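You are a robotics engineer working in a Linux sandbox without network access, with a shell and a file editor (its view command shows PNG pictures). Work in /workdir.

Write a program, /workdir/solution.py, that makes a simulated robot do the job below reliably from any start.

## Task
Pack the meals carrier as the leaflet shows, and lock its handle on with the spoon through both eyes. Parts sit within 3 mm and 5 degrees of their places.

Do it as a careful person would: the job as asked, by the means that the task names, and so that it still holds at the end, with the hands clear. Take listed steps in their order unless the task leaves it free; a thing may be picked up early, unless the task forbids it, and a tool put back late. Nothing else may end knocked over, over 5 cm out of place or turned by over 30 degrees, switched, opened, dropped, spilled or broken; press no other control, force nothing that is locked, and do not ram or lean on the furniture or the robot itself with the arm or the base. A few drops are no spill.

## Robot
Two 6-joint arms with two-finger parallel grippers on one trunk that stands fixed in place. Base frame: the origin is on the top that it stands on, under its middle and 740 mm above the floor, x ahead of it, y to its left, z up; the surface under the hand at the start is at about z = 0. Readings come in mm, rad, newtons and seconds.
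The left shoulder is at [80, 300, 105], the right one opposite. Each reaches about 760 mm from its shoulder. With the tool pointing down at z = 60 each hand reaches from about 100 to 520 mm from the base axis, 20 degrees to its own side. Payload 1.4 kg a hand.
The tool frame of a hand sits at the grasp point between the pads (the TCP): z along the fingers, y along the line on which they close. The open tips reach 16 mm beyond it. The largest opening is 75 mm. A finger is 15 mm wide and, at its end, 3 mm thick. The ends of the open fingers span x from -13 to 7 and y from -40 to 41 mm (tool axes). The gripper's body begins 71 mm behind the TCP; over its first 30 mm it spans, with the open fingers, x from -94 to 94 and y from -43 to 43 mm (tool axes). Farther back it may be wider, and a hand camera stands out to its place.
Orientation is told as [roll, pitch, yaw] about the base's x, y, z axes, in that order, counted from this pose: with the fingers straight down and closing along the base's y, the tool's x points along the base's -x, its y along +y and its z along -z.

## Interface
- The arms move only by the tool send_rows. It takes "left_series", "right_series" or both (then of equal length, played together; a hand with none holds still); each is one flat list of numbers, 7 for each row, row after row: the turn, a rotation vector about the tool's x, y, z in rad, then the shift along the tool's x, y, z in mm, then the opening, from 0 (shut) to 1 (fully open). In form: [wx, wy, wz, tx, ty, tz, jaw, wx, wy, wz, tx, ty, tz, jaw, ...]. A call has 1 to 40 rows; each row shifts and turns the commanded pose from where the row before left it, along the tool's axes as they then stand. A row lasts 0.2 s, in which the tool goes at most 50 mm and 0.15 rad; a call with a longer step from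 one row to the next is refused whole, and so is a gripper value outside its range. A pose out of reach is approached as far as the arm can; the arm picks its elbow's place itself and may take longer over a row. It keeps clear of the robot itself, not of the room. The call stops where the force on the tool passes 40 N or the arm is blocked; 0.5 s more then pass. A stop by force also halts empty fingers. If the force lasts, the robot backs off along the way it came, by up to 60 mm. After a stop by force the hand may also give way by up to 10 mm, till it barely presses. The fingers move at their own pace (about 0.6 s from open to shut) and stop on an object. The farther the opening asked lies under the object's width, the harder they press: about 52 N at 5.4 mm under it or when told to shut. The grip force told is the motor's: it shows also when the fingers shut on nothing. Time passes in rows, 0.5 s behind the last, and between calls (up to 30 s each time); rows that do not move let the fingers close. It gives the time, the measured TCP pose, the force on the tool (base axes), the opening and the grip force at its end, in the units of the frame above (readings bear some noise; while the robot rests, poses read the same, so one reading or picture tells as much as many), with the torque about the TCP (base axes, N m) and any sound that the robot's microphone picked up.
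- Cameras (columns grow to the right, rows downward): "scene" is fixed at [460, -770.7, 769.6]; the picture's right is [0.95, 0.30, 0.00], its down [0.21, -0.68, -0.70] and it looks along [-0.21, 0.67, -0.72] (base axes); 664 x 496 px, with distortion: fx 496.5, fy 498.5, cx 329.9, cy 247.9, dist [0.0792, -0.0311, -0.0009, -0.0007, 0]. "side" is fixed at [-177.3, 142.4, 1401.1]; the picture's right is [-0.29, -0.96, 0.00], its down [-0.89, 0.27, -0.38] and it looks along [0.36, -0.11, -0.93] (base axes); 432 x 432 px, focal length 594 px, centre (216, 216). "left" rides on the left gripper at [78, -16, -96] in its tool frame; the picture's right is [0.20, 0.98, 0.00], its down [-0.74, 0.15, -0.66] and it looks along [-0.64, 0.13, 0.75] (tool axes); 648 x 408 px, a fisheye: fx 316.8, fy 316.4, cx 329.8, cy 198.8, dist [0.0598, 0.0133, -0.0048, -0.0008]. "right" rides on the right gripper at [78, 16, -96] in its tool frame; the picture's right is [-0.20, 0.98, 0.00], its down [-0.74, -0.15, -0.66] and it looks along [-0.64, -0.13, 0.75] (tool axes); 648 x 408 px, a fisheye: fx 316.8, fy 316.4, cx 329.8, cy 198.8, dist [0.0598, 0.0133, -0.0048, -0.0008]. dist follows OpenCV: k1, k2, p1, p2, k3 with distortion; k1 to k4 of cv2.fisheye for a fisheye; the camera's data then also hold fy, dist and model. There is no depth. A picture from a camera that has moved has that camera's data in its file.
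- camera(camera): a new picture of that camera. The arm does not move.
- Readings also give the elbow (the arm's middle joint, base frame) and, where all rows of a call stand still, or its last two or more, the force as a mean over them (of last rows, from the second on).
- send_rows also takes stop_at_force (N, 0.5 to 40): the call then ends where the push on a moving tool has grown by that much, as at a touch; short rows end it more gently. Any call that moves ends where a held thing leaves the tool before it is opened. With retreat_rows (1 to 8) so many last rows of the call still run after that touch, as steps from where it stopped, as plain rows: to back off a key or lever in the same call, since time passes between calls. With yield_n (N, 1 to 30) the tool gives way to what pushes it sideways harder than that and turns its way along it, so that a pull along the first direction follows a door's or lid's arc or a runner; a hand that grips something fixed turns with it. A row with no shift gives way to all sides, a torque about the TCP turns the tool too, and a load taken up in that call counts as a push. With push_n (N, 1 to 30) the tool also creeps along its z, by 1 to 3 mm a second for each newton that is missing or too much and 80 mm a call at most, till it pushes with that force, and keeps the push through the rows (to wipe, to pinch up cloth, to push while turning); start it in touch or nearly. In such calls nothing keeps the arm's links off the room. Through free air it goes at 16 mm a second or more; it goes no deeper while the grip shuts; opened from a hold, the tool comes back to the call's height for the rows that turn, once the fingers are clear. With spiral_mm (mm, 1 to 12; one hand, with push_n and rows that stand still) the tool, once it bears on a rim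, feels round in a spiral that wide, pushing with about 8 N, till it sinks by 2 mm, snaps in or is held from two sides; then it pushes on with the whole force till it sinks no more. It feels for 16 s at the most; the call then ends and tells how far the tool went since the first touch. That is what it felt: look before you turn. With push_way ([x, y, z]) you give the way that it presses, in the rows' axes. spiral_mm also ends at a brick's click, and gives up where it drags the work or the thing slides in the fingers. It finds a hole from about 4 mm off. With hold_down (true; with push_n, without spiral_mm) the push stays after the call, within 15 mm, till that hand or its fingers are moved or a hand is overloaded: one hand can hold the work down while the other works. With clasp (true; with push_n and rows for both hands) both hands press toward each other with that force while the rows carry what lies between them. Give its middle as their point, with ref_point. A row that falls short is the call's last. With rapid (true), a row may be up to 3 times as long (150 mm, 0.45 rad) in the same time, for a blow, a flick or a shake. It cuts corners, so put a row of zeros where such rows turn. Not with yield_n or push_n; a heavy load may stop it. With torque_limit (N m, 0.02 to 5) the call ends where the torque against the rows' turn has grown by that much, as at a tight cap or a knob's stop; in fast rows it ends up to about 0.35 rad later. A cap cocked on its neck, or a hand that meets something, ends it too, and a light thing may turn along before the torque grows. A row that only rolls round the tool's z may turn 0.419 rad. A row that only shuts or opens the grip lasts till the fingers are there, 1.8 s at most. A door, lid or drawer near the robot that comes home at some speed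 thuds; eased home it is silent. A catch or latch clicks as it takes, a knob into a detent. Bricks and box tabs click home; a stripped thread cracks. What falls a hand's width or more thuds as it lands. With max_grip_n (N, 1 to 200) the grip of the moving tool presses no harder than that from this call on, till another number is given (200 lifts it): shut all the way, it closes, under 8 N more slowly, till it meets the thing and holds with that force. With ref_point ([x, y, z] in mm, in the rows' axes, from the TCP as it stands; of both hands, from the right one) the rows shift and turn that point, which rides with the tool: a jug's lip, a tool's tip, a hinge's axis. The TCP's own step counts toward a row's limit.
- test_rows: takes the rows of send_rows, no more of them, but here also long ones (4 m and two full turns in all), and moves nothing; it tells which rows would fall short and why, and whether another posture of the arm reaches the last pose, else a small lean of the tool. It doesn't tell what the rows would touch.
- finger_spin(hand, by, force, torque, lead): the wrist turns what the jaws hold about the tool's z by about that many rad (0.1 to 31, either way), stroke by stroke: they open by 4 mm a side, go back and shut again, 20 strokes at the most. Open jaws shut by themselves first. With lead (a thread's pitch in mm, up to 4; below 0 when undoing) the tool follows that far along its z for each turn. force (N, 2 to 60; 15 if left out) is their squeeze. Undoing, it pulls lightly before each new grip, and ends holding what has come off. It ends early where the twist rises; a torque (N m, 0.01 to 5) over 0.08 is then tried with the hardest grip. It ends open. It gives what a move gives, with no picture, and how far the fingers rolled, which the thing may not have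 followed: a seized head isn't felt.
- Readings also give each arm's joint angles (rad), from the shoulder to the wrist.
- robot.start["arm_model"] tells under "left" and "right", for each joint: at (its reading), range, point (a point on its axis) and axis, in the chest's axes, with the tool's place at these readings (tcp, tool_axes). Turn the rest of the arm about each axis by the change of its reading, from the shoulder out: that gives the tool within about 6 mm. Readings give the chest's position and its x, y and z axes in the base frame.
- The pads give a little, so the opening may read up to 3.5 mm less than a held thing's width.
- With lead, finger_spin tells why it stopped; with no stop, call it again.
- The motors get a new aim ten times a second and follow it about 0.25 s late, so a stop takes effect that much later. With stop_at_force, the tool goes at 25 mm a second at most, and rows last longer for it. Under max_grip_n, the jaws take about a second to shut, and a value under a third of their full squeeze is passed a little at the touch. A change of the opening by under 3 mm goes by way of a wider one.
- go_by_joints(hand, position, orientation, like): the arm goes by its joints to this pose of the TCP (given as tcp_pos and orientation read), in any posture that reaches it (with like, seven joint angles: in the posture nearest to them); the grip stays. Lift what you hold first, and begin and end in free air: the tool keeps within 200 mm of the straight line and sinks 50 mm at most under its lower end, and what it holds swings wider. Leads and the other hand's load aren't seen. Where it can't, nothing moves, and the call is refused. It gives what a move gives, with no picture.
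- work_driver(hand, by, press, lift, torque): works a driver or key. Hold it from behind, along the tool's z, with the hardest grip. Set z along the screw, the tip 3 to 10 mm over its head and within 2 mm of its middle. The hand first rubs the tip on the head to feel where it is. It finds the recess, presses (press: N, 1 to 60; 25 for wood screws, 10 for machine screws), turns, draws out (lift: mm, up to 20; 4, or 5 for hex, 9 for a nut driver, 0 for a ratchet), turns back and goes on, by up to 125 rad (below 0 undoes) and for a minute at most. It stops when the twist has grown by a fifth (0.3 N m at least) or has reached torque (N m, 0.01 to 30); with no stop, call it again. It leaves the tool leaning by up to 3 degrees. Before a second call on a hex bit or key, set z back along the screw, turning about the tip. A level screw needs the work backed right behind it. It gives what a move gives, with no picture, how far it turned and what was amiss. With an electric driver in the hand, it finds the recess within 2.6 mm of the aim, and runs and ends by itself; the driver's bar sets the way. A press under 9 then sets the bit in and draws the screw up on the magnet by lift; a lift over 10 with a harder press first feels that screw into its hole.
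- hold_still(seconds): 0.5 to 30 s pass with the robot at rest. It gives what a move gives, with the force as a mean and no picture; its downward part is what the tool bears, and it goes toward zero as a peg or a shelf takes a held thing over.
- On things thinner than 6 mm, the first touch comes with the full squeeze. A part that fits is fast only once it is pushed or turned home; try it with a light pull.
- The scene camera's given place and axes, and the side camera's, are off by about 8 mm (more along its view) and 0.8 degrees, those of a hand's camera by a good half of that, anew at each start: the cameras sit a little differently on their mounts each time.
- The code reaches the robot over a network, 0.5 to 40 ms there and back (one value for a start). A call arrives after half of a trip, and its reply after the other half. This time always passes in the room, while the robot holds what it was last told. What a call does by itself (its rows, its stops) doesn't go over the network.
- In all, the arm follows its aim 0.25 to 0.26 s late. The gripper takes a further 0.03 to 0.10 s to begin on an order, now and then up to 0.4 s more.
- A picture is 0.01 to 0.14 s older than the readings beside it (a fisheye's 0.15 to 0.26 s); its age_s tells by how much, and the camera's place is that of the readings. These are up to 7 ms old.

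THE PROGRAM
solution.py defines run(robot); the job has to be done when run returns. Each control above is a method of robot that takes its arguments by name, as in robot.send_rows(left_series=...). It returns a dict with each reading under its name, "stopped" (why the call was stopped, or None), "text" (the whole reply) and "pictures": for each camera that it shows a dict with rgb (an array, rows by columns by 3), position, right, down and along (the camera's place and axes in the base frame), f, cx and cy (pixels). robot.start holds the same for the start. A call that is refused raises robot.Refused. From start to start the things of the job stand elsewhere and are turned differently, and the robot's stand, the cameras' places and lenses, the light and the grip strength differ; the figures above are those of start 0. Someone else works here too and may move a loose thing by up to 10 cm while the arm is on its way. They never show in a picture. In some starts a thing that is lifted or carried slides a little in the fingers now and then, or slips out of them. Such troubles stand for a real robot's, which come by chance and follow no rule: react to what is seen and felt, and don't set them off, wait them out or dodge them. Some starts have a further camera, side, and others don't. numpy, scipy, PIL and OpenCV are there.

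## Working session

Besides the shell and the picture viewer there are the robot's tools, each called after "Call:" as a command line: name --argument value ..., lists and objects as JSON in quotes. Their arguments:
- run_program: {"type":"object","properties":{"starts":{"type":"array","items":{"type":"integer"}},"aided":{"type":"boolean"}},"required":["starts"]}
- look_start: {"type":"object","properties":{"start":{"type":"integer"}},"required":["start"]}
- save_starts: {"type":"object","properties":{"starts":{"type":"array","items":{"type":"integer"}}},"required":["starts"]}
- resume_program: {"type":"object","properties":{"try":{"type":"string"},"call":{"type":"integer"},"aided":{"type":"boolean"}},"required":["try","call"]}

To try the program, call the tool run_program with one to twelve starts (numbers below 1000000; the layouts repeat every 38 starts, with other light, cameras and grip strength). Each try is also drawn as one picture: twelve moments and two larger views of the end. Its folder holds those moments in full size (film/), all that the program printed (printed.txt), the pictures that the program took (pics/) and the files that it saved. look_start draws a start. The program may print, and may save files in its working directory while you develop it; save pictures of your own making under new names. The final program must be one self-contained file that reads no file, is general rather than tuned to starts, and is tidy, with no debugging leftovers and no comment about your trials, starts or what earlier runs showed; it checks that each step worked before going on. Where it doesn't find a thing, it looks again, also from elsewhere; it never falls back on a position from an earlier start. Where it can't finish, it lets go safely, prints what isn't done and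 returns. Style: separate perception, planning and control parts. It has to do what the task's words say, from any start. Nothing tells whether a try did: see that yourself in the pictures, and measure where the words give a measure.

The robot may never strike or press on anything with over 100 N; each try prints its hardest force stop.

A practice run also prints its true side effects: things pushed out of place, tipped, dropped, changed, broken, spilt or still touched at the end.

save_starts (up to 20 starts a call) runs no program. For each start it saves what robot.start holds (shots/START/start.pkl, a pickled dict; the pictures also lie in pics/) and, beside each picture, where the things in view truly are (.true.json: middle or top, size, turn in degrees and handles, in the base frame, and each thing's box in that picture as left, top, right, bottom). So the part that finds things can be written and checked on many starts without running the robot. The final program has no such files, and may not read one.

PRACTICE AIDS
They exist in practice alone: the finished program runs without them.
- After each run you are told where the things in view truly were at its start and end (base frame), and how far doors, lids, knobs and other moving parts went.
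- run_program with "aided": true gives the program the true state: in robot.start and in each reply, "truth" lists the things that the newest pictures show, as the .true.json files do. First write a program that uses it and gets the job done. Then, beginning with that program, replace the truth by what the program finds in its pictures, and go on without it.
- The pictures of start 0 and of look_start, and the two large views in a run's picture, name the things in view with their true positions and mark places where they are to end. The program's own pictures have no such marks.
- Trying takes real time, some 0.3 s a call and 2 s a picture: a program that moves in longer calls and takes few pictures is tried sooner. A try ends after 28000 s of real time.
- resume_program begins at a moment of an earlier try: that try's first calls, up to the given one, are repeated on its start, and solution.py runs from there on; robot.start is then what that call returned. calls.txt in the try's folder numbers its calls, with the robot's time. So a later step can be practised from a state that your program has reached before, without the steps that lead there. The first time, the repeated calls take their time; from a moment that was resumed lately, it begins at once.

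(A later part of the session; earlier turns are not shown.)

```bash
cd /workdir && cat src/60_control.py
```

```text
# =============================================================================
# Control: one arm
# =============================================================================

FAST, STEADY, GENTLE = 45.0, 18.0, 9.0  # mm a row
COARSE, FINE = 14.0, 4.0  # mm a checked step
ROWS_PER_CALL = 40
BLOCKED = 4.0  # mm by which a step may fall short
TRIM_LIMIT = np.array([12, 12, 12, 0.06, 0.06, 0.06])
STIFFNESS = 1000.0 * np.array([80, 80, 80, 10, 10, 10])  # N mm / rad
WEIGHT = {"frame": 2.4, "rice tin": 2.2, "dal tin": 2.2, "curry tin": 2.2, "empty tin": 0.7,
          "cup": 0.5, "lid": 0.8, "handle": 0.7, "spoon": 0.3}  # N


def read_arms(reply):
    """Joint angles and jaw opening of both arms. The angles are taken from the tool's pose, which reads finer."""
    readings = {}
    for hand in HANDS:
        R = Rotation.from_euler("xyz", reply[hand + "_orientation"]).as_matrix() @ FINGERS_DOWN
        q = solve_joints(hand, pose(R, reply[hand + "_tcp_pos"]))
        if q is None:
            q = np.delete(reply[hand + "_joint angles"], 2)
        readings[hand] = q, reply[hand + "_finger_gap"]
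    return readings


class Arm:
    """Sends an arm along postures and keeps the belief up with its readings."""

    def __init__(self, robot, belief, hand):
        self.robot, self.belief, self.hand = robot, belief, hand
        self.bearing = False  # whether the part in the fingers hangs on the arm
        self.opening = FULL_GAP
        self.trail = []  # the postures by which the hand has come into a tight place
        self._start_over()

    def _start_over(self):
        self.posture = self.aim = self.belief.joints[self.hand]  # as last wanted, and as commanded for that
        self.command = tool_pose(self.hand, self.aim)  # where the rows sent so far have led
        self.trim = np.zeros(6)  # the shift and turn commanded on top of a posture, against friction
        self.anchored = False

    @property
    def tool(self):
        return self.belief.pose(self.hand)

    @property
    def wanted(self):
        return self.belief.links(self.hand, self.posture)[-1]

    def _take(self, reply):
        self.belief.track(read_arms(reply))
        DEV.reply(self, reply)  # DEV
        trouble = reply["stopped"] or next((key for key in reply if "out of reach" in key), None)
        if trouble:
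            self._start_over()
            raise Setback(f"the {self.hand} arm stopped: {trouble}")

    def _send(self, aims):
        series = []
        for self.aim in aims:
            step = inverse(self.command) @ tool_pose(self.hand, self.aim)
            turn, move = Rotation.from_matrix(step[:3, :3]).as_rotvec().round(4), step[:3, 3].round(1)  # as the robot rounds
            self.command = self.command @ pose(rot(turn), move)
            series += [*turn.tolist(), *move.tolist(), self.opening / FULL_GAP]
        try:
            reply = self.robot.send_rows(**{self.hand + "_series": series})
        except self.robot.Refused as refusal:
            self._start_over()
            raise Setback(f"the {self.hand} arm refused a move: {refusal}") from refusal
        self._take(reply)

    def anchor(self):
        """Rows are relative: set the commanded pose outright if a stop has left it unknown. For free air only."""
        if not self.anchored:
            angles = Rotation.from_matrix(self.command[:3, :3] @ FINGERS_DOWN).as_euler("xyz")
            with contextlib.suppress(self.robot.Refused):
                self._take(self.robot.go_by_joints(hand=self.hand, position=self.command[:3, 3].tolist(),
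                                                   orientation=angles.tolist(), like=np.insert(self.aim, 2, 0).tolist()))
                self.anchored = True

    def _sag(self, q):
        """How far the soft joints give under the load."""
        load = self.belief.held_by(self.hand)
        if not (load and self.bearing):
            return np.zeros(6)
        centre, weight = apply(tool_pose(self.hand, q) @ self.belief.local[load], (0, 0, 20)), -WEIGHT[load] * UP
        return np.r_[weight, np.cross(centre, weight)] @ joint_twists(self.hand, q) / STIFFNESS

    def _aim_for(self, q):
        T = tool_pose(self.hand, q - self._sag(q))
        trimmed = solve_joints(self.hand, pose(rot(self.trim[3:]) @ T[:3, :3], T[:3, 3] + self.trim[:3]))
        return np.clip(q if trimmed is None else trimmed, JOINT_LOW + 0.004, JOINT_HIGH - 0.004)

    def follow(self, postures, pace=FAST, rest=2):
        """Go through closely spaced postures, easing in and out."""
        aims = np.array([self.aim] + [self._aim_for(q) for q in postures])
        tools = [tool_pose(self.hand, aim) for aim in aims]
        steps = np.array([gap_between(a, b) for a, b in zip(tools, tools[1:])])
        progress = np.r_[0, np.cumsum((steps / (pace, pace * 0.003)).max(1) + 1e-9)]
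        for count in range(1, ROWS_PER_CALL - rest + 1):
            speeds = np.minimum(1, np.minimum(np.arange(count) + 1, count - np.arange(count)) / 3)
            if speeds.sum() >= progress[-1]:
                marks = np.cumsum(speeds) / speeds.sum() * progress[-1]
                self.posture = postures[-1]
                self._send([*np.transpose([np.interp(marks, progress, joint) for joint in aims.T]), *[aims[-1]] * rest])
                return
        self.follow(postures[:len(postures) // 2], pace, 0)
        self.follow(postures[len(postures) // 2:], pace, rest)

    def _posture_for(self, tool):
        q = self.belief.joints_for(self.hand, tool)
        if joint_margin(q) < -0.01:
            raise Setback(f"the {self.hand} arm can't reach that far")
        return q

    def advance(self, tool, point=(0, 0, 0), step=COARSE, steer=True):
        """Go straight to a true tool pose in short steps, checking where a point that rides with the tool has got to.

        Steering trims the command by each miss. Where the hand or its load may touch, that would build up force.
        """
        way = unit(apply(tool, point) - apply(self.wanted, point))
        for count, T in enumerate(straight(self.wanted, tool, step)):
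            self.follow([self._posture_for(T)], STEADY if steer else GENTLE, rest=1)
            miss, turn = apply(T, point) - apply(self.tool, point), rotvec(T[:3, :3] @ self.tool[:3, :3].T)
            DEV.step(self, miss, way, turn, step, steer, count)  # DEV
            if miss @ way > BLOCKED * (1 if not steer else 2 if count else 4):
                self.trim = np.zeros(6) if steer else self.trim
                raise Setback(f"something is in the way of the {self.hand} hand")
            if steer:
                turn *= np.linalg.norm(turn) > (0.016 if count and step == FINE else 0.008)
                change = np.r_[miss - np.cross(turn, T[:3, :3] @ point), turn]
                self.trim = np.clip(self.trim + 0.8 * change, -TRIM_LIMIT, TRIM_LIMIT)

    def mark(self):
        self.trail.append(self.posture)

    def withdraw(self, marks=None):
        """Go back out along the trail, all the way or by so many marks."""
        for _ in self.trail[:marks]:
            self.advance(self.belief.links(self.hand, self.trail.pop())[-1])

    def bear(self, bearing):
        """Take up the weight of the part in the fingers, or leave it to what the part stands on."""
        self.bearing = bearing
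        self.follow([self.posture], GENTLE, rest=0)

    def set_opening(self, gap):
        self.opening = float(np.clip(gap, 0, FULL_GAP))
        self._send([self.aim] * 3)
        return self.belief.gap[self.hand]
```

```bash
cd /workdir && cat src/70_job.py
```

```text
# =============================================================================
# Control: looking, picking and delivering with both arms
# =============================================================================


class Crew:
    """The two arms with their cameras. Every step is checked, and raises a Setback if it has not worked."""

    def __init__(self, robot):
        self.robot = robot
        self.belief = Belief(read_arms(robot.start))
        self.arms = {hand: Arm(robot, self.belief, hand) for hand in HANDS}
        self.lens = Picture(robot.start["pictures"]["left"])  # to foresee what a picture will show

    def travel(self, hand, q):
        arm = self.arms[hand]
        if np.abs(q - arm.posture).max() > 0.01:
            path = Space(self.belief, hand).path(q)
            arm.trim = np.zeros(6)
            arm.follow(path)
        if q is HOME:
            arm.anchor()

    def go_home(self, hand):
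        self.travel(hand, HOME)
        if self.arms[hand].opening < FULL_GAP:
            self.arms[hand].set_opening(FULL_GAP)

    # ---- looking ----

    def snap(self, hand):
        reply = self.robot.camera(camera=hand)
        return View(hand, Picture(reply["pictures"][hand]), self.belief.readings)

    def check(self, hands, names, others=()):
        """Look with these hands. The named things have to show where they are believed to be, the others not to be gone."""
        belief, verdicts = self.belief, {name: [] for name in (*names, *others)}
        for name in names:
            admit_disturbance(belief, name, 0.12)
        for hand in hands:
            view = self.snap(hand)
            for name in verdicts:
                verdicts[name].append(observe(belief, view, name))
        for name, seen in verdicts.items():
            if not any(seen) and (name in names or False in seen and belief.parent[name] is None):
                if False in seen and belief.parent[name] is None:
                    belief.forget(name)
                raise Setback(f"the {name} does not show where it should be")

    def neighbours(self, T):
        belief = self.belief
        return [name for name in belief.things if belief.parent[name] is None and gap_between(belief.pose(name), T)[0] < 280]

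    def scan(self, corners, rounds):
        """Look over a region for what is missing, from ever new places, so many a round; gives the views."""
        belief, places, covered, views = self.belief, grid(corners, 22, 25), 0, []
        hands = [hand for hand in HANDS if not belief.held_by(hand)]
        for hand in hands:
            self.arms[hand].follow(Space(belief, hand).way_up(), rest=0)
        for hand in hands:
            self.go_home(hand)
            views.append(self.snap(hand))
            observe_fingers(belief, views[-1])
            covered += coverage(belief, hand, self.lens, places)
        for count in rounds:
            for hand in hands * count:
                self.travel(hand, lookout(Space(belief, hand), self.lens, places, covered))
                views.append(self.snap(hand))
                covered += coverage(belief, hand, self.lens, places)
            find_missing(belief, views, corners, (SURE, LIKELY))
            if not belief.missing:
                break
        return views

    def search(self):
        """Find what is missing: from where the hands are, then around its last place, then all over the table."""
        belief = self.belief
        if belief.room == UNSEEN_ROOM:
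            gauge(belief, self.scan(TABLE_CORNERS, (5, 3)))
        else:
            last = np.array([belief.local[name][:2, 3] for name in belief.missing])
            corners = np.array([last.min(0) - 220, last.max(0) + 220])
            find_missing(belief, [self.snap(hand) for hand in HANDS], corners, (SURE - 0.08,))
            for region, rounds in ((corners, (1, 2)), (TABLE_CORNERS, (5,))):
                if belief.missing:
                    self.scan(region, rounds)
        DEV.found(self)  # DEV
        if belief.missing:
            raise Setback("not found: " + ", ".join(belief.missing))
        if belief.room == UNSEEN_ROOM:
            belief.open_room()

    def watch(self, hand, scene, names, point, postures=()):
        """Bring a free hand's camera to where it shows things in a coming scene, clear of the other arm's postures."""
        space = Space(scene, hand)
        space.keep_off(postures)
        for q in watching_postures(space, self.lens, names, point)[:4]:
            try:
                path = Space(self.belief, hand).path(q)
            except Setback:
                continue
            self.arms[hand].follow(path)
            return

    # ---- handling ----

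    def _bring(self, hand, base, T, point=(0, 0, 0), **manner):
        """Advance till the part in the fingers, or else the tool, has this pose in a thing's axes."""
        grip = self.belief.relation(self.belief.held_by(hand) or hand, hand)[0]
        self.arms[hand].advance(self.belief.pose(base) @ T @ grip, apply(inverse(grip), point), **manner)

    def _line_up(self, hand, base, gate, look):
        """Creep up to a gate until the pictures show that it is met."""
        way = unit((gate.pose - gate.start)[:3, 3])
        for attempt in range(5):
            self._bring(hand, base, gate.start, gate.point)
            self._bring(hand, base, gate.pose, gate.point, step=FINE)
            look()
            T = self.belief.relation(base, self.belief.held_by(hand) or hand)[0]
            miss = apply(T, gate.point) - apply(gate.pose, gate.point)
            DEV.gate(miss, gap_between(T, gate.pose)[1])  # DEV
            if (np.linalg.norm(np.cross(miss, way)) < gate.tolerance * (1 + 0.2 * attempt)
                    and abs(miss @ way) < 2.5 and gap_between(T, gate.pose)[1] < 0.02 + 0.012 * gate.tolerance):
                return
        raise Setback(f"the {hand} hand does not come into line")

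    def pick(self, name, place):
        """Take a part so that it can be brought to a place, or to its seat."""
        belief = self.belief
        hand, grasp, way, _ = plan_whole_transfer(belief, name, place).pick
        arm, planned = self.arms[hand], belief.pose(name)
        stops = [inverse(planned) @ T @ grasp.grip for T in way]
        self.go_home(OTHER[hand])
        arm.opening = belief.gap[hand] = opening_for(belief, name, grasp)
        self.travel(hand, belief.joints_for(hand, planned @ stops[0]))
        self.check([hand], [name], self.neighbours(planned))
        if np.greater(gap_between(planned, belief.pose(name)), (10, 0.12)).any():
            raise Setback(f"the {name} has moved")
        for T in stops[:-1]:
            self._bring(hand, name, T)
            arm.mark()
        approach = gate(stops[-1], unit((stops[-1] - stops[-2])[:3, 3]), 0, 1.4)
        self._line_up(hand, name, approach, lambda: self.check([hand], [name]))
        arm.set_opening(grasp.width + 6)
        gap = arm.set_opening(0)
        DEV.note("%s grip %.1f" % (hand, gap))  # DEV
        if abs(gap - grasp.width) > 5:
            arm.set_opening(max(gap, grasp.width) + leeway(name))
            admit_disturbance(belief, name)
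            raise Setback(f"the fingers did not close on the {name}")
        belief.attach(name, hand)
        admit_disturbance(belief, name, 0.7)
        arm.bear(True)
        arm.withdraw()
        self.check([hand], [name])

    def deliver(self, name, place):
        """Bring the part in the fingers to a place on the table, or to its seat, and let go of it there."""
        belief, hand = self.belief, self.belief.parent[name]
        arm, base, grip = self.arms[hand], "frame" if place is None else None, inverse(belief.local[name])
        way, _ = plan_delivery(belief, name, place)
        DEV.note("cost %.1f" % _)  # DEV
        if way is None or not (base or is_free(belief, name, place)):
            raise Setback(f"there is no way for the {name} as it is held")
        names = [name, base] if base else [name]
        others = self.neighbours(place) if base is None else [STANDS_ON[name]] if name in STANDS_ON else []
        look = functools.partial(self.check, (hand, OTHER[hand]), names, others)
        stops = [inverse(belief.pose(base)) @ T for T in way]
        postures = [belief.joints_for(hand, T @ grip) for a, b in zip(way[:1] + way, way) for T in straight(a, b, 35)]
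        self.go_home(OTHER[hand])
        self.travel(hand, postures[0])
        for gates in passages(name, stops, base):
            T = belief.pose(base) @ gates[-1].pose
            scene = belief.imagine(**{hand: belief.joints_for(hand, T @ grip)})
            self.watch(OTHER[hand], scene, names, apply(T, gates[-1].point), postures)
            if not arm.trail:
                look()
                self._bring(hand, base, stops[0])
            for gate in gates:
                arm.mark()
                self._line_up(hand, base, gate, look)
                self._bring(hand, base, gate.beyond, gate.point, step=10, steer=False)
        look()
        DEV.note("held " + ps(belief.relation(base, name)[0]))  # DEV
        if gap_between(belief.relation(base, name)[0], stops[-1])[0] > (2.8 if base else 6):
            raise Setback(f"the {name} has not gone home")
        self.let_go(name, base)
        arm.advance(straight(arm.wanted, belief.links(hand, arm.trail[-1])[-1], 20)[0], step=FINE)
        arm.withdraw(1)
        look()
        arm.withdraw()

    def let_go(self, name, base):
        belief, hand = self.belief, self.belief.parent[name]
        self.arms[hand].bear(False)
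        belief.attach(name, base)
        belief.loosen(name, (2, 2, 3, 0.04, 0.04, 0.03))
        if base is None:
            belief.stand(name, 0)
        self.arms[hand].set_opening(belief.gap[hand] + leeway(name))

    def recover(self):
        """After a setback: find out what the fingers still hold, and get the hands out of tight places."""
        belief = self.belief
        for hand, arm in self.arms.items():
            name = belief.held_by(hand)
            if name and arm.set_opening(0) < 1 and not observe(belief, self.snap(hand), name):
                self._note_fall(name)
                arm.set_opening(18)
            arm.withdraw()

    def _note_fall(self, name):
        """A part that has left the fingers above its seat is expected there, any other has to be sought."""
        belief = self.belief
        belief.forget(name)
        if name in SEAT_HEIGHT and "frame" in belief.things:
            T = inverse(belief.pose("frame")) @ belief.local[name]
            if np.linalg.norm(T[:2, 3]) < (45 if name == "spoon" else 20):
                belief.put(name, upright(T, SEAT_HEIGHT[name]), np.zeros(6), "frame")
                admit_disturbance(belief, name)

    def inspect(self, name):
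        """Look at a part in the frame with each hand in turn."""
        belief = self.belief
        admit_disturbance(belief, name, 0.5)
        verdicts = []
        for hand in HANDS:
            self.go_home(OTHER[hand])
            self.watch(hand, belief, [name, "frame"], apply(belief.pose(name), 20 * UP))
            view = self.snap(hand)
            observe(belief, view, "frame")
            verdicts.append(observe(belief, view, name))
        if not any(verdicts):
            belief.forget(name)
            raise Setback(f"the {name} is not in the frame")


# =============================================================================
# The job
# =============================================================================

PATIENCE = 10  # setbacks without a part being packed


class Job:
    """Packs part after part, and starts from what it then sees after each setback."""

    def __init__(self, robot):
        self.crew = Crew(robot)
        self.belief = self.crew.belief
        self.to_pack = list(PACKING_ORDER)
        self.moves = []  # each a part with its place on the table, or with None for its seat
        self.setbacks = self.deliveries = 0

    @property
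    def load(self):
        return self.belief.held_by("left") or self.belief.held_by("right")

    def work(self):
        while self.to_pack and self.setbacks < PATIENCE:
            try:
                self._step()
            except Setback as setback:
                print("Setback:", setback)
                self.setbacks += 1
                self.moves = self.moves[:1] if self.load else []

    def _step(self):
        belief, crew, due = self.belief, self.crew, self.to_pack[0]
        DEV.checkpoint(self)  # DEV
        crew.recover()
        if belief.missing:
            self.moves = self.moves[:1] if self.load else []
            crew.search()
        if belief.parent[due] == "frame":
            crew.inspect(due)
            if self._accept(due):
                return
        self._plan()
        name, place = self.moves[0]
        DEV.errand(name, place)  # DEV
        if not self.load:
            self.deliveries = 0
            crew.pick(name, place)
        self.deliveries += 1
        crew.deliver(name, place)
        del self.moves[0]
        if place is None and not self._accept(name):
            raise Setback(f"the {name} does not sit right")

    def _plan(self):
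        belief, due = self.belief, self.to_pack[0]
        if self.load and self.deliveries >= 3:
            self.moves = [(self.load, parking_spot(belief, self.load))]
        if not self.moves and "frame" not in belief.parent.values():
            self.moves = plan_layout(belief)
        if not self.moves:
            self.moves = [(due, plan_stopover(belief, due)[0])]

    def _accept(self, name):
        """Count a part as packed if it sits well within the tolerance, or after setbacks just within it."""
        DEV.seated(self, name)  # DEV
        seated = seat_error(self.belief, name) < min(1.0, 0.75 + 0.08 * self.setbacks)
        if seated:
            self.to_pack.remove(name)
            self.setbacks = 0
        return seated

    def finish(self):
        """Put down what is still held, take the hands away and tell what is left undone."""
        crew = self.crew
        for _ in range(3):
            with contextlib.suppress(Setback):
                crew.recover()
                if self.load:
                    crew.deliver(self.load, parking_spot(self.belief, self.load))
                for hand in HANDS:
                    crew.go_home(hand)
                break
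        print("Not packed: " + ", ".join(self.to_pack) if self.to_pack else "The carrier is packed and locked.")


def run(robot):
    job = Job(robot)
    try:
        job.work()
    finally:
        job.finish()
```

```bash
cd /workdir && cat src/10_geometry.py src/20_models.py
```

```text
import contextlib
import copy
import functools
import itertools
from collections import namedtuple

import cv2
import numpy as np
from scipy.spatial import ConvexHull
from scipy.spatial.distance import cdist
from scipy.spatial.transform import Rotation

# =============================================================================
# Geometry and kinematics (mm, rad; poses are 4 x 4, twists are shift then turn)
# =============================================================================

HANDS = ("left", "right")
SIDE = {"left": 1, "right": -1}
OTHER = {"left": "right", "right": "left"}
UP = np.array([0.0, 0.0, 1.0])
FINGERS_DOWN = np.diag([-1.0, 1.0, -1.0])
JOINT_LOW = np.array([-2.583, -1.536, 0.035, -1.536, 0.035, -2.059])
JOINT_HIGH = np.array([3.019, 2.059, 3.054, 1.536, 3.107, 2.059])
FULL_GAP = 75.0


def rot(vector):
    return cv2.Rodrigues(np.asarray(vector, float))[0]


def rotvec(R):
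    return cv2.Rodrigues(np.ascontiguousarray(R, float))[0].ravel()


def rot_x(a):
    c, s = np.cos(a), np.sin(a)
    return np.array([[1, 0, 0], [0, c, -s], [0, s, c]])


def rot_y(a):
    c, s = np.cos(a), np.sin(a)
    return np.array([[c, 0, s], [0, 1, 0], [-s, 0, c]])


def rot_z(a):
    c, s = np.cos(a), np.sin(a)
    return np.array([[c, -s, 0], [s, c, 0], [0, 0, 1]])


def pose(R=None, p=(0, 0, 0)):
    T = np.eye(4)
    if R is not None:
        T[:3, :3] = R
    T[:3, 3] = p
    return T


def shift(x=0.0, y=0.0, z=0.0):
    return pose(p=(x, y, z))


def inverse(T):
    return pose(T[:3, :3].T, -T[:3, :3].T @ T[:3, 3])


def apply(T, points):
    return np.asarray(points, float) @ T[:3, :3].T + T[:3, 3]


def unit(v):
    return v / np.maximum(np.linalg.norm(v, axis=-1, keepdims=True), 1e-12)


def wrap(angle, period=2 * np.pi):
    return (angle + period / 2) % period - period / 2


def yaw_of(T):
    return np.arctan2(T[1, 0], T[0, 0])


def tilt_of(T):
    return np.arccos(np.clip(T[2, 2], -1, 1))


def upright(T, height):
    return pose(rot_z(yaw_of(T)), (*T[:2, 3], height))


def skew(v):
    return np.array([[0, -v[2], v[1]], [v[2], 0, -v[0]], [-v[1], v[0], 0]])


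def screw_matrix(turn):
    angle, K = max(np.linalg.norm(turn), 1e-4), skew(turn)
    return np.eye(3) + (1 - np.cos(angle)) / angle**2 * K + (angle - np.sin(angle)) / angle**3 * K @ K


def exp_twist(twist):
    return pose(rot(twist[3:]), screw_matrix(twist[3:]) @ twist[:3])


def log_pose(T):
    turn = rotvec(T[:3, :3])
    return np.r_[np.linalg.solve(screw_matrix(turn), T[:3, 3]), turn]


def adjoint(T):
    A = np.zeros((6, 6))
    A[:3, :3] = A[3:, 3:] = T[:3, :3]
    A[:3, 3:] = skew(T[:3, 3]) @ T[:3, :3]
    return A


def gap_between(A, B):
    """Distance and angle between two poses."""
    cosine = (np.sum(A[:3, :3] * B[:3, :3]) - 1) / 2
    return np.linalg.norm(A[:3, 3] - B[:3, 3]), np.arccos(np.clip(cosine, -1, 1))


def blend(A, B, t):
    R = A[:3, :3] @ rot(t * rotvec(A[:3, :3].T @ B[:3, :3]))
    return pose(R, A[:3, 3] + t * (B[:3, 3] - A[:3, 3]))


def straight(A, B, step, turn=0.1):
    """Poses along the straight way from A (left out) to B."""
    distance, angle = gap_between(A, B)
    count = max(1, int(np.ceil(max(distance / step, angle / turn))))
    return [blend(A, B, k / count) for k in range(1, count + 1)]


def arm_base(hand):
    return np.array([60.0, 300.0 * SIDE[hand], 105.0])


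def link_poses(hand, q):
    """Poses of the six links and of the tool."""
    s = SIDE[hand]
    steps = (
        pose(rot_z(-s * q[0]), arm_base(hand)),
        pose(rot_y(q[1]), (20, 0, 0)),
        pose(rot_y(q[2]), (0, 0, 264)),
        pose(rot_y(q[3]), (-60, 0, 245)),
        pose(rot_x(-s * (q[4] - np.pi / 2)), (0, 0, 74)),
        pose(rot_z(-s * q[5])),
        shift(44, 0, 166.3),
    )
    return list(itertools.accumulate(steps, np.matmul))


def tool_pose(hand, q):
    return link_poses(hand, q)[-1]


def joint_twists(hand, q):
    """Base-frame twist of the tool for a unit turn of each joint (6 x 6)."""
    s, links = SIDE[hand], link_poses(hand, q)
    columns = zip(links, (2, 1, 1, 1, 0, 2), (-s, 1, 1, 1, -s, -s))
    axes = np.array([T[:3, k] * sign for T, k, sign in columns])
    origins = np.array([T[:3, 3] for T in links[:6]])
    return np.hstack([np.cross(origins, axes), axes]).T


def solve_joints(hand, T):
    """Elbow-up joint angles of a tool pose, limits unchecked; None beyond the arm's length."""
    s = SIDE[hand]
    wrist = apply(T, (-44, 0, -166.3)) - arm_base(hand)
    swing = np.arctan2(wrist[1], wrist[0])
    R = rot_z(-swing) @ T[:3, :3]
    lean = -np.arcsin(np.clip(R[1, 2], -1, 1))
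    pitch = np.arctan2(R[0, 2], R[2, 2]) % (2 * np.pi)
    roll = yaw_of(rot_x(-lean) @ rot_y(-pitch) @ R)
    out = np.hypot(wrist[0], wrist[1]) - 20 - 74 * np.sin(pitch)
    up = wrist[2] - 74 * np.cos(pitch)
    upper, fore = 264.0, np.hypot(60, 245)
    cosine = (out**2 + up**2 - upper**2 - fore**2) / (2 * upper * fore)
    if abs(cosine) > 0.99:
        return None
    bend = np.arccos(cosine)
    shoulder = np.arctan2(out, up) - np.arctan2(fore * np.sin(bend), upper + fore * cosine)
    elbow = bend + np.arctan2(60, 245)
    return np.array([-s * swing, shoulder, elbow, pitch - shoulder - elbow, np.pi / 2 - s * lean, -s * roll])


def joint_margin(q):
    """How far a posture is from the nearest joint limit or from the stretched elbow."""
    if q is None:
        return -1.0
    return min((q - JOINT_LOW).min(), (JOINT_HIGH - q).min(), (q[2] - 0.45) / 2)


# =============================================================================
# Models: the shapes of the parts and of the robot
# =============================================================================

SKIN = 0.2  # solids hide this much less than they fill, so that their own edges stay in view


class Hull:
    """A convex solid."""

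    def __init__(self, corners):
        planes = np.unique(ConvexHull(corners).equations.round(6), axis=0)
        self.normals, self.offsets = planes[:, :3].T, planes[:, 3]

    def distance(self, points):
        return (points @ self.normals + self.offsets).max(-1)

    def hides(self, points, eye):
        rate = (eye - points) @ self.normals + 1e-9
        t = -(points @ self.normals + self.offsets + SKIN) / rate
        return np.where(rate < 0, t, 0).max(1, initial=0) < np.where(rate > 0, t, 1).min(1, initial=1)


class Box(Hull):
    def __init__(self, xs, ys, zs):
        corners = np.array(list(itertools.product(xs, ys, zs)), float)
        super().__init__(corners)
        self.middle, self.half = corners.mean(0), np.ptp(corners, axis=0) / 2

    def distance(self, points):
        excess = np.abs(points - self.middle) - self.half
        return np.linalg.norm(np.maximum(excess, 0), axis=-1) + np.minimum(excess.max(-1), 0)


class Tube:
    """An upright tube, or a full cylinder if it has no bore."""

    def __init__(self, radius, bottom, top, bore=-np.inf):
        self.radius, self.bottom, self.top, self.bore = radius, bottom, top, bore

    def distance(self, points):
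        r, z = np.hypot(points[..., 0], points[..., 1]), points[..., 2]
        a, b = np.maximum(r - self.radius, self.bore - r), np.maximum(z - self.top, self.bottom - z)
        return np.hypot(np.maximum(a, 0), np.maximum(b, 0)) + np.minimum(np.maximum(a, b), 0)

    def hides(self, points, eye):
        ray = eye - points + 1e-9
        ends = (np.array([self.bottom + SKIN, self.top - SKIN]) - points[:, 2:]) / ray[:, 2:]
        first, last = np.clip(np.sort(ends, axis=1), 0, 1).T
        nearest = np.clip(-(points * ray)[:, :2].sum(1) / (ray * ray)[:, :2].sum(1), first, last)
        r = [np.linalg.norm((points + t[:, None] * ray)[:, :2], axis=1) for t in (nearest, first, last)]
        return (first < last) & (r[0] < self.radius - SKIN) & (np.maximum(r[1], r[2]) > self.bore + SKIN)


class Shape:
    """A rigid thing: edge points with tangents, the solids that fill it, and its footprint's radius."""

    def __init__(self, edges, solids, radius, symmetry=0.0):
        edges = np.vstack(edges)
        self.points, self.tangents = edges[:, :3], edges[:, 3:]
        self.solids, self.radius = solids, radius
        self.symmetry = symmetry  # the least turn that leaves it looking the same; 0 if round

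    def distance(self, points):
        return np.min([solid.distance(points) for solid in self.solids], axis=0)

    def hides(self, points, eye):
        return np.any([solid.hides(points, eye) for solid in self.solids], axis=0)


def ellipse(x, a, b, z, angles):
    c, s = np.cos(angles), np.sin(angles)
    return np.c_[x + a * c, b * s, z + 0 * c, unit(np.c_[-a * s, b * c, 0 * c])]


def circle(radius, z, count):
    return ellipse(0, radius, radius, z, np.arange(count) * 2 * np.pi / count)


def polyline(corners, counts):
    """So many edge points on each side; one count more than sides closes the line."""
    corners, sides = np.array(corners, float), []
    for a, b, count in zip(corners, np.roll(corners, -1, 0), counts):
        inset = min(0.3, 1.5 / np.linalg.norm(b - a))
        t = np.linspace(inset, 1 - inset, count)[:, None]
        sides.append(np.c_[a + t * (b - a), np.tile(unit(b - a), (count, 1))])
    return np.vstack(sides)


def flat_polyline(corners, z, counts):
    return polyline([(x, y, z) for x, y in corners], counts)


def twice(edges):
    """The edges and their copy after half a turn."""
    return np.vstack([edges, edges * (-1, -1, 1, -1, -1, 1)])


TIN_RADIUS, TIN_BORE, TIN_HEIGHT, TIN_FOOT = 52.0, 49.65, 47.0, 5.5
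TIN_FLOOR, FOOD_LEVEL, PICKLE_LEVEL = 5.0, 25.0, 20.0
STRAP_INSIDE, STRAP_OUTSIDE, STRAP_TOP = 57.1, 60.1, 221.0
EYE_BOTTOM, EYE_TOP = 202.0, 208.0
SPOON_TIP, SPOON_BOWL, SPOON_BOTTOM, SPOON_TOP = -104.0, 83.0, 24.0, 26.4


def tin_shape(level):
    edges = [circle(TIN_RADIUS, TIN_HEIGHT, 72), circle(TIN_BORE, TIN_HEIGHT, 72), circle(TIN_RADIUS, TIN_FOOT, 36)]
    return Shape(edges, [Tube(TIN_RADIUS, TIN_FOOT, TIN_HEIGHT, TIN_BORE), Tube(TIN_BORE, 0, level)], TIN_RADIUS)


def frame_shape():
    edges, solids = [circle(56, 9.5, 72), circle(50.6, 9.5, 48)], [Tube(56, 0, 9.5, 50.6), Tube(56, 0, 4)]
    strap = [(-10, 10), (-10, 213), (-5, STRAP_TOP), (5, STRAP_TOP), (10, 213), (10, 10)]
    eye = [(-6.2, EYE_BOTTOM), (6.2, EYE_BOTTOM), (6.2, EYE_TOP), (-6.2, EYE_TOP)]
    for x in (STRAP_INSIDE, STRAP_OUTSIDE):
        edges.append(twice(polyline([(x, y, z) for y, z in strap], (24, 3, 3, 3, 24))))
        edges.append(twice(polyline([(x, y, z) for y, z in eye], (4, 2, 4, 2))))
    for xs in ((STRAP_INSIDE, STRAP_OUTSIDE), (-STRAP_INSIDE, -STRAP_OUTSIDE)):
        solids += [Box(xs, (-10, 10), (0, EYE_BOTTOM)), Box(xs, (-6.2, 6.2), (EYE_TOP, STRAP_TOP)),
                   Box(xs, (-10, -6.2), (0, 213)), Box(xs, (6.2, 10), (0, 213))]
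    return Shape(edges, solids, 61, np.pi)


def handle_shape():
    plate = [(10, -38), (10, -16), (70, -16), (70, 16), (10, 16), (10, 38), (-10, 38)]
    slot = [(55.45, -11.4), (61.6, -11.4), (61.6, 11.4), (55.45, 11.4)]
    edges = [twice(flat_polyline(plate, 3, (5, 14, 8, 14, 5, 4))), twice(flat_polyline(slot, 3, (2, 5, 2, 5)))]
    solids = [Box((-70, 70), (-16, 16), (0, 3)), Box((-10, 10), (-38, 38), (0, 3)),
              Box((-8, 8), (-23, 23), (44, 60)), Box((-3, 3), (-35, 35), (48, 56)),
              Box((-3, 3), (30, 37), (0, 52)), Box((-3, 3), (-37, -30), (0, 52))]
    return Shape(edges, solids, 72, np.pi)


def spoon_shape():
    shank = [(60, 4.5), (-94, 4.5), (SPOON_TIP, 1.8), (SPOON_TIP, -1.8), (-94, -4.5), (60, -4.5)]
    edges = [flat_polyline(shank, SPOON_TOP, (30, 3, 2, 3, 30)),
             ellipse(SPOON_BOWL, 21, 14.5, 26.6, np.linspace(-2.6, 2.6, 24))]
    zs = (SPOON_BOTTOM, SPOON_TOP)
    return Shape(edges, [Box((SPOON_TIP, 62), (-4.5, 4.5), zs), Box((64, 102), (-13, 13), zs)], 104, 2 * np.pi)


def rest_shape():
    top = flat_polyline([(47, -20), (57, -20), (57, 20), (47, 20)], SPOON_BOTTOM, (3, 8, 3, 8))
    base = flat_polyline([(60, -20), (60, 20), (-60, 20)], 5, (8, 24))
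    solids = [Box((-60, 60), (-20, 20), (0, 5)), Box((47, 57), (-20, 20), (0, SPOON_BOTTOM)),
              Box((-57, -47), (-20, 20), (0, SPOON_BOTTOM))]
    return Shape([twice(top), twice(base)], solids, 64, np.pi)


def leaflet_shape():
    face = [(-210.4, -96, 5), (210.4, -96, 5), (210.4, 54, 266), (-210.4, 54, 266)]
    stand = [(x, y, 0) for x in (-210.4, 210.4) for y in (-96, 96)]
    return Shape([polyline(face, (50, 40, 50, 40))], [Hull(face + stand)], 232, 2 * np.pi)


SHAPES = {
    "frame": frame_shape(),
    "rice tin": tin_shape(FOOD_LEVEL),
    "dal tin": tin_shape(FOOD_LEVEL),
    "curry tin": tin_shape(FOOD_LEVEL),
    "empty tin": tin_shape(TIN_FLOOR),
    "cup": Shape([circle(23.8, 27, 40), circle(22.9, 27, 40)],
                 [Tube(23.8, 0, 27, 22.9), Tube(23.8, 0, PICKLE_LEVEL)], 24),
    "lid": Shape([circle(53.4, 7.5, 80), circle(18, 24, 28)], [Tube(53.4, 4, 7.5), Tube(18, 0, 24)], 54),
    "handle": handle_shape(),
    "spoon": spoon_shape(),
    "rest": rest_shape(),
    "leaflet": leaflet_shape(),
}
TINS = ("rice tin", "dal tin", "curry tin", "empty tin")
PACKING_ORDER = TINS + ("cup", "lid", "handle", "spoon")
PARTS = ("frame",) + PACKING_ORDER
MAST = Shape([circle(48, 45, 8)], [Tube(54, 0, 140), Tube(34, 0, 1500)], 54)

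# A finger in tool axes, y counted from its pad.
FINGER_OUTLINE = [(8.24, 19.1, -46.15), (8.36, 9.76, -24.15), (8.04, 6.06, -14.15), (8.16, 4.29, -4.15),
                  (8.21, 1.41, 11.35), (7.6, -1.17, 11.35), (-2.66, -1.25, 11.35), (-16.61, -1.15, -4.15),
                  (-34.87, 0.16, -24.15), (-47.55, 1.0, -38.15)]
# Its cross-sections: z, back and front x, thickness.
FINGER_SECTIONS = np.array([(-66, -90, 10, 25), (-50, -88, 10, 24), (-44, -62, 9, 20), (-36, -47, 9, 16),
                            (-22, -35, 9, 11), (-10, -24, 8, 7), (0, -15, 8, 5), (7, -12, 8, 4), (14, -9, 8, 4)])
FINGER = Hull([(x, y, z) for z, back, front, thick in FINGER_SECTIONS
               for x in (back - 1, front + 1.5) for y in (-2.5, thick + 1)])
RAIL = Box((-96, 8), (-48, 48), (-88, -66))


def finger_edges():
    edges = polyline(FINGER_OUTLINE, (8, 4, 4, 5, 3, 4, 6, 6, 4)) + (0, FULL_GAP / 2, 0, 0, 0, 0)
    edges = np.vstack([edges, edges * (1, -1, 1, 1, -1, 1)])
    return edges[:, :3], edges[:, 3:]


def gripper_hides(points, eye, gap):
    """Which points, in tool axes, the fingers and their rail hide from an eye."""
    hidden = RAIL.hides(points, eye)
    for mirror in ((1, 1, 1), (1, -1, 1)):
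        hidden |= FINGER.hides(points * mirror - (0, gap / 2, 0), eye * mirror - (0, gap / 2, 0))
    return hidden


def camera_mount(hand):
    s = SIDE[hand]
    axes = [[0.2029 * s, 0.9792, 0], [-0.7386, 0.1531 * s, -0.6565], [-0.6428, 0.1332 * s, 0.7544]]
    return pose(rot(rotvec(np.transpose(axes))), (78.2, -16.2 * s, -96.7))


# Balls are rows of x, y, z and radius.
FINGER_BALLS = np.array([(x, thick / 2, z, thick / 2) for z, back, front, thick in FINGER_SECTIONS
                         for x in np.linspace(back + thick / 2, front - thick / 2, 4)])
LINK_BALLS = (
    np.array([(0, 0, -60, 50), (20, 0, 0, 50)]),
    np.array([(0, 0, z, 36) for z in (55, 100, 145, 190)] + [(0, 0, 230, 44), (0, 0, 264, 48)]),
    np.array([(-50, 0, 40, 46)] + [(-60, 0, z, 36) for z in (80, 120, 160, 200)] + [(-60, 0, 245, 44)]),
    np.array([(-50, 0, 25, 34), (-45, 0, 74, 36), (-80, 0, 74, 36)]),
    np.array([(0, 0, 0, 38), (0, 0, 35, 33), (0, 0, 60, 32)]),
)
RAIL_BALLS = np.array([(x, y, -78, 9) for x in np.linspace(-87, -7, 7) for y in np.linspace(-36, 36, 6)])
CAMERA_BALLS = np.array([(86, -18, -106, 22)] + [(x, -0.18 * (x + 15), -111, 8) for x in range(-10, 70, 12)])


def moved_balls(T, balls):
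    return np.concatenate([apply(T, balls[:, :3]), balls[:, 3:]], axis=1)


def finger_balls(tool, gap):
    balls = FINGER_BALLS + (0, gap / 2, 0, 0)
    return moved_balls(tool, np.vstack([balls, balls * (1, -1, 1, 1)]))


def palm_balls(hand, tool):
    return moved_balls(tool, np.vstack([RAIL_BALLS, CAMERA_BALLS * (1, SIDE[hand], 1, 1)]))


def link_balls(links):
    return np.vstack([moved_balls(T, balls) for T, balls in zip(links, LINK_BALLS)])


def balls_hide(balls, points, eye):
    ray, centres = points - eye, balls[:, :3] - eye
    length = np.linalg.norm(ray, axis=1, keepdims=True)
    ahead = ray @ centres.T / length
    t = np.clip(ahead, 0, length)
    return ((centres**2).sum(1) - 2 * t * ahead + t**2 < balls[:, 3] ** 2).any(1)
```

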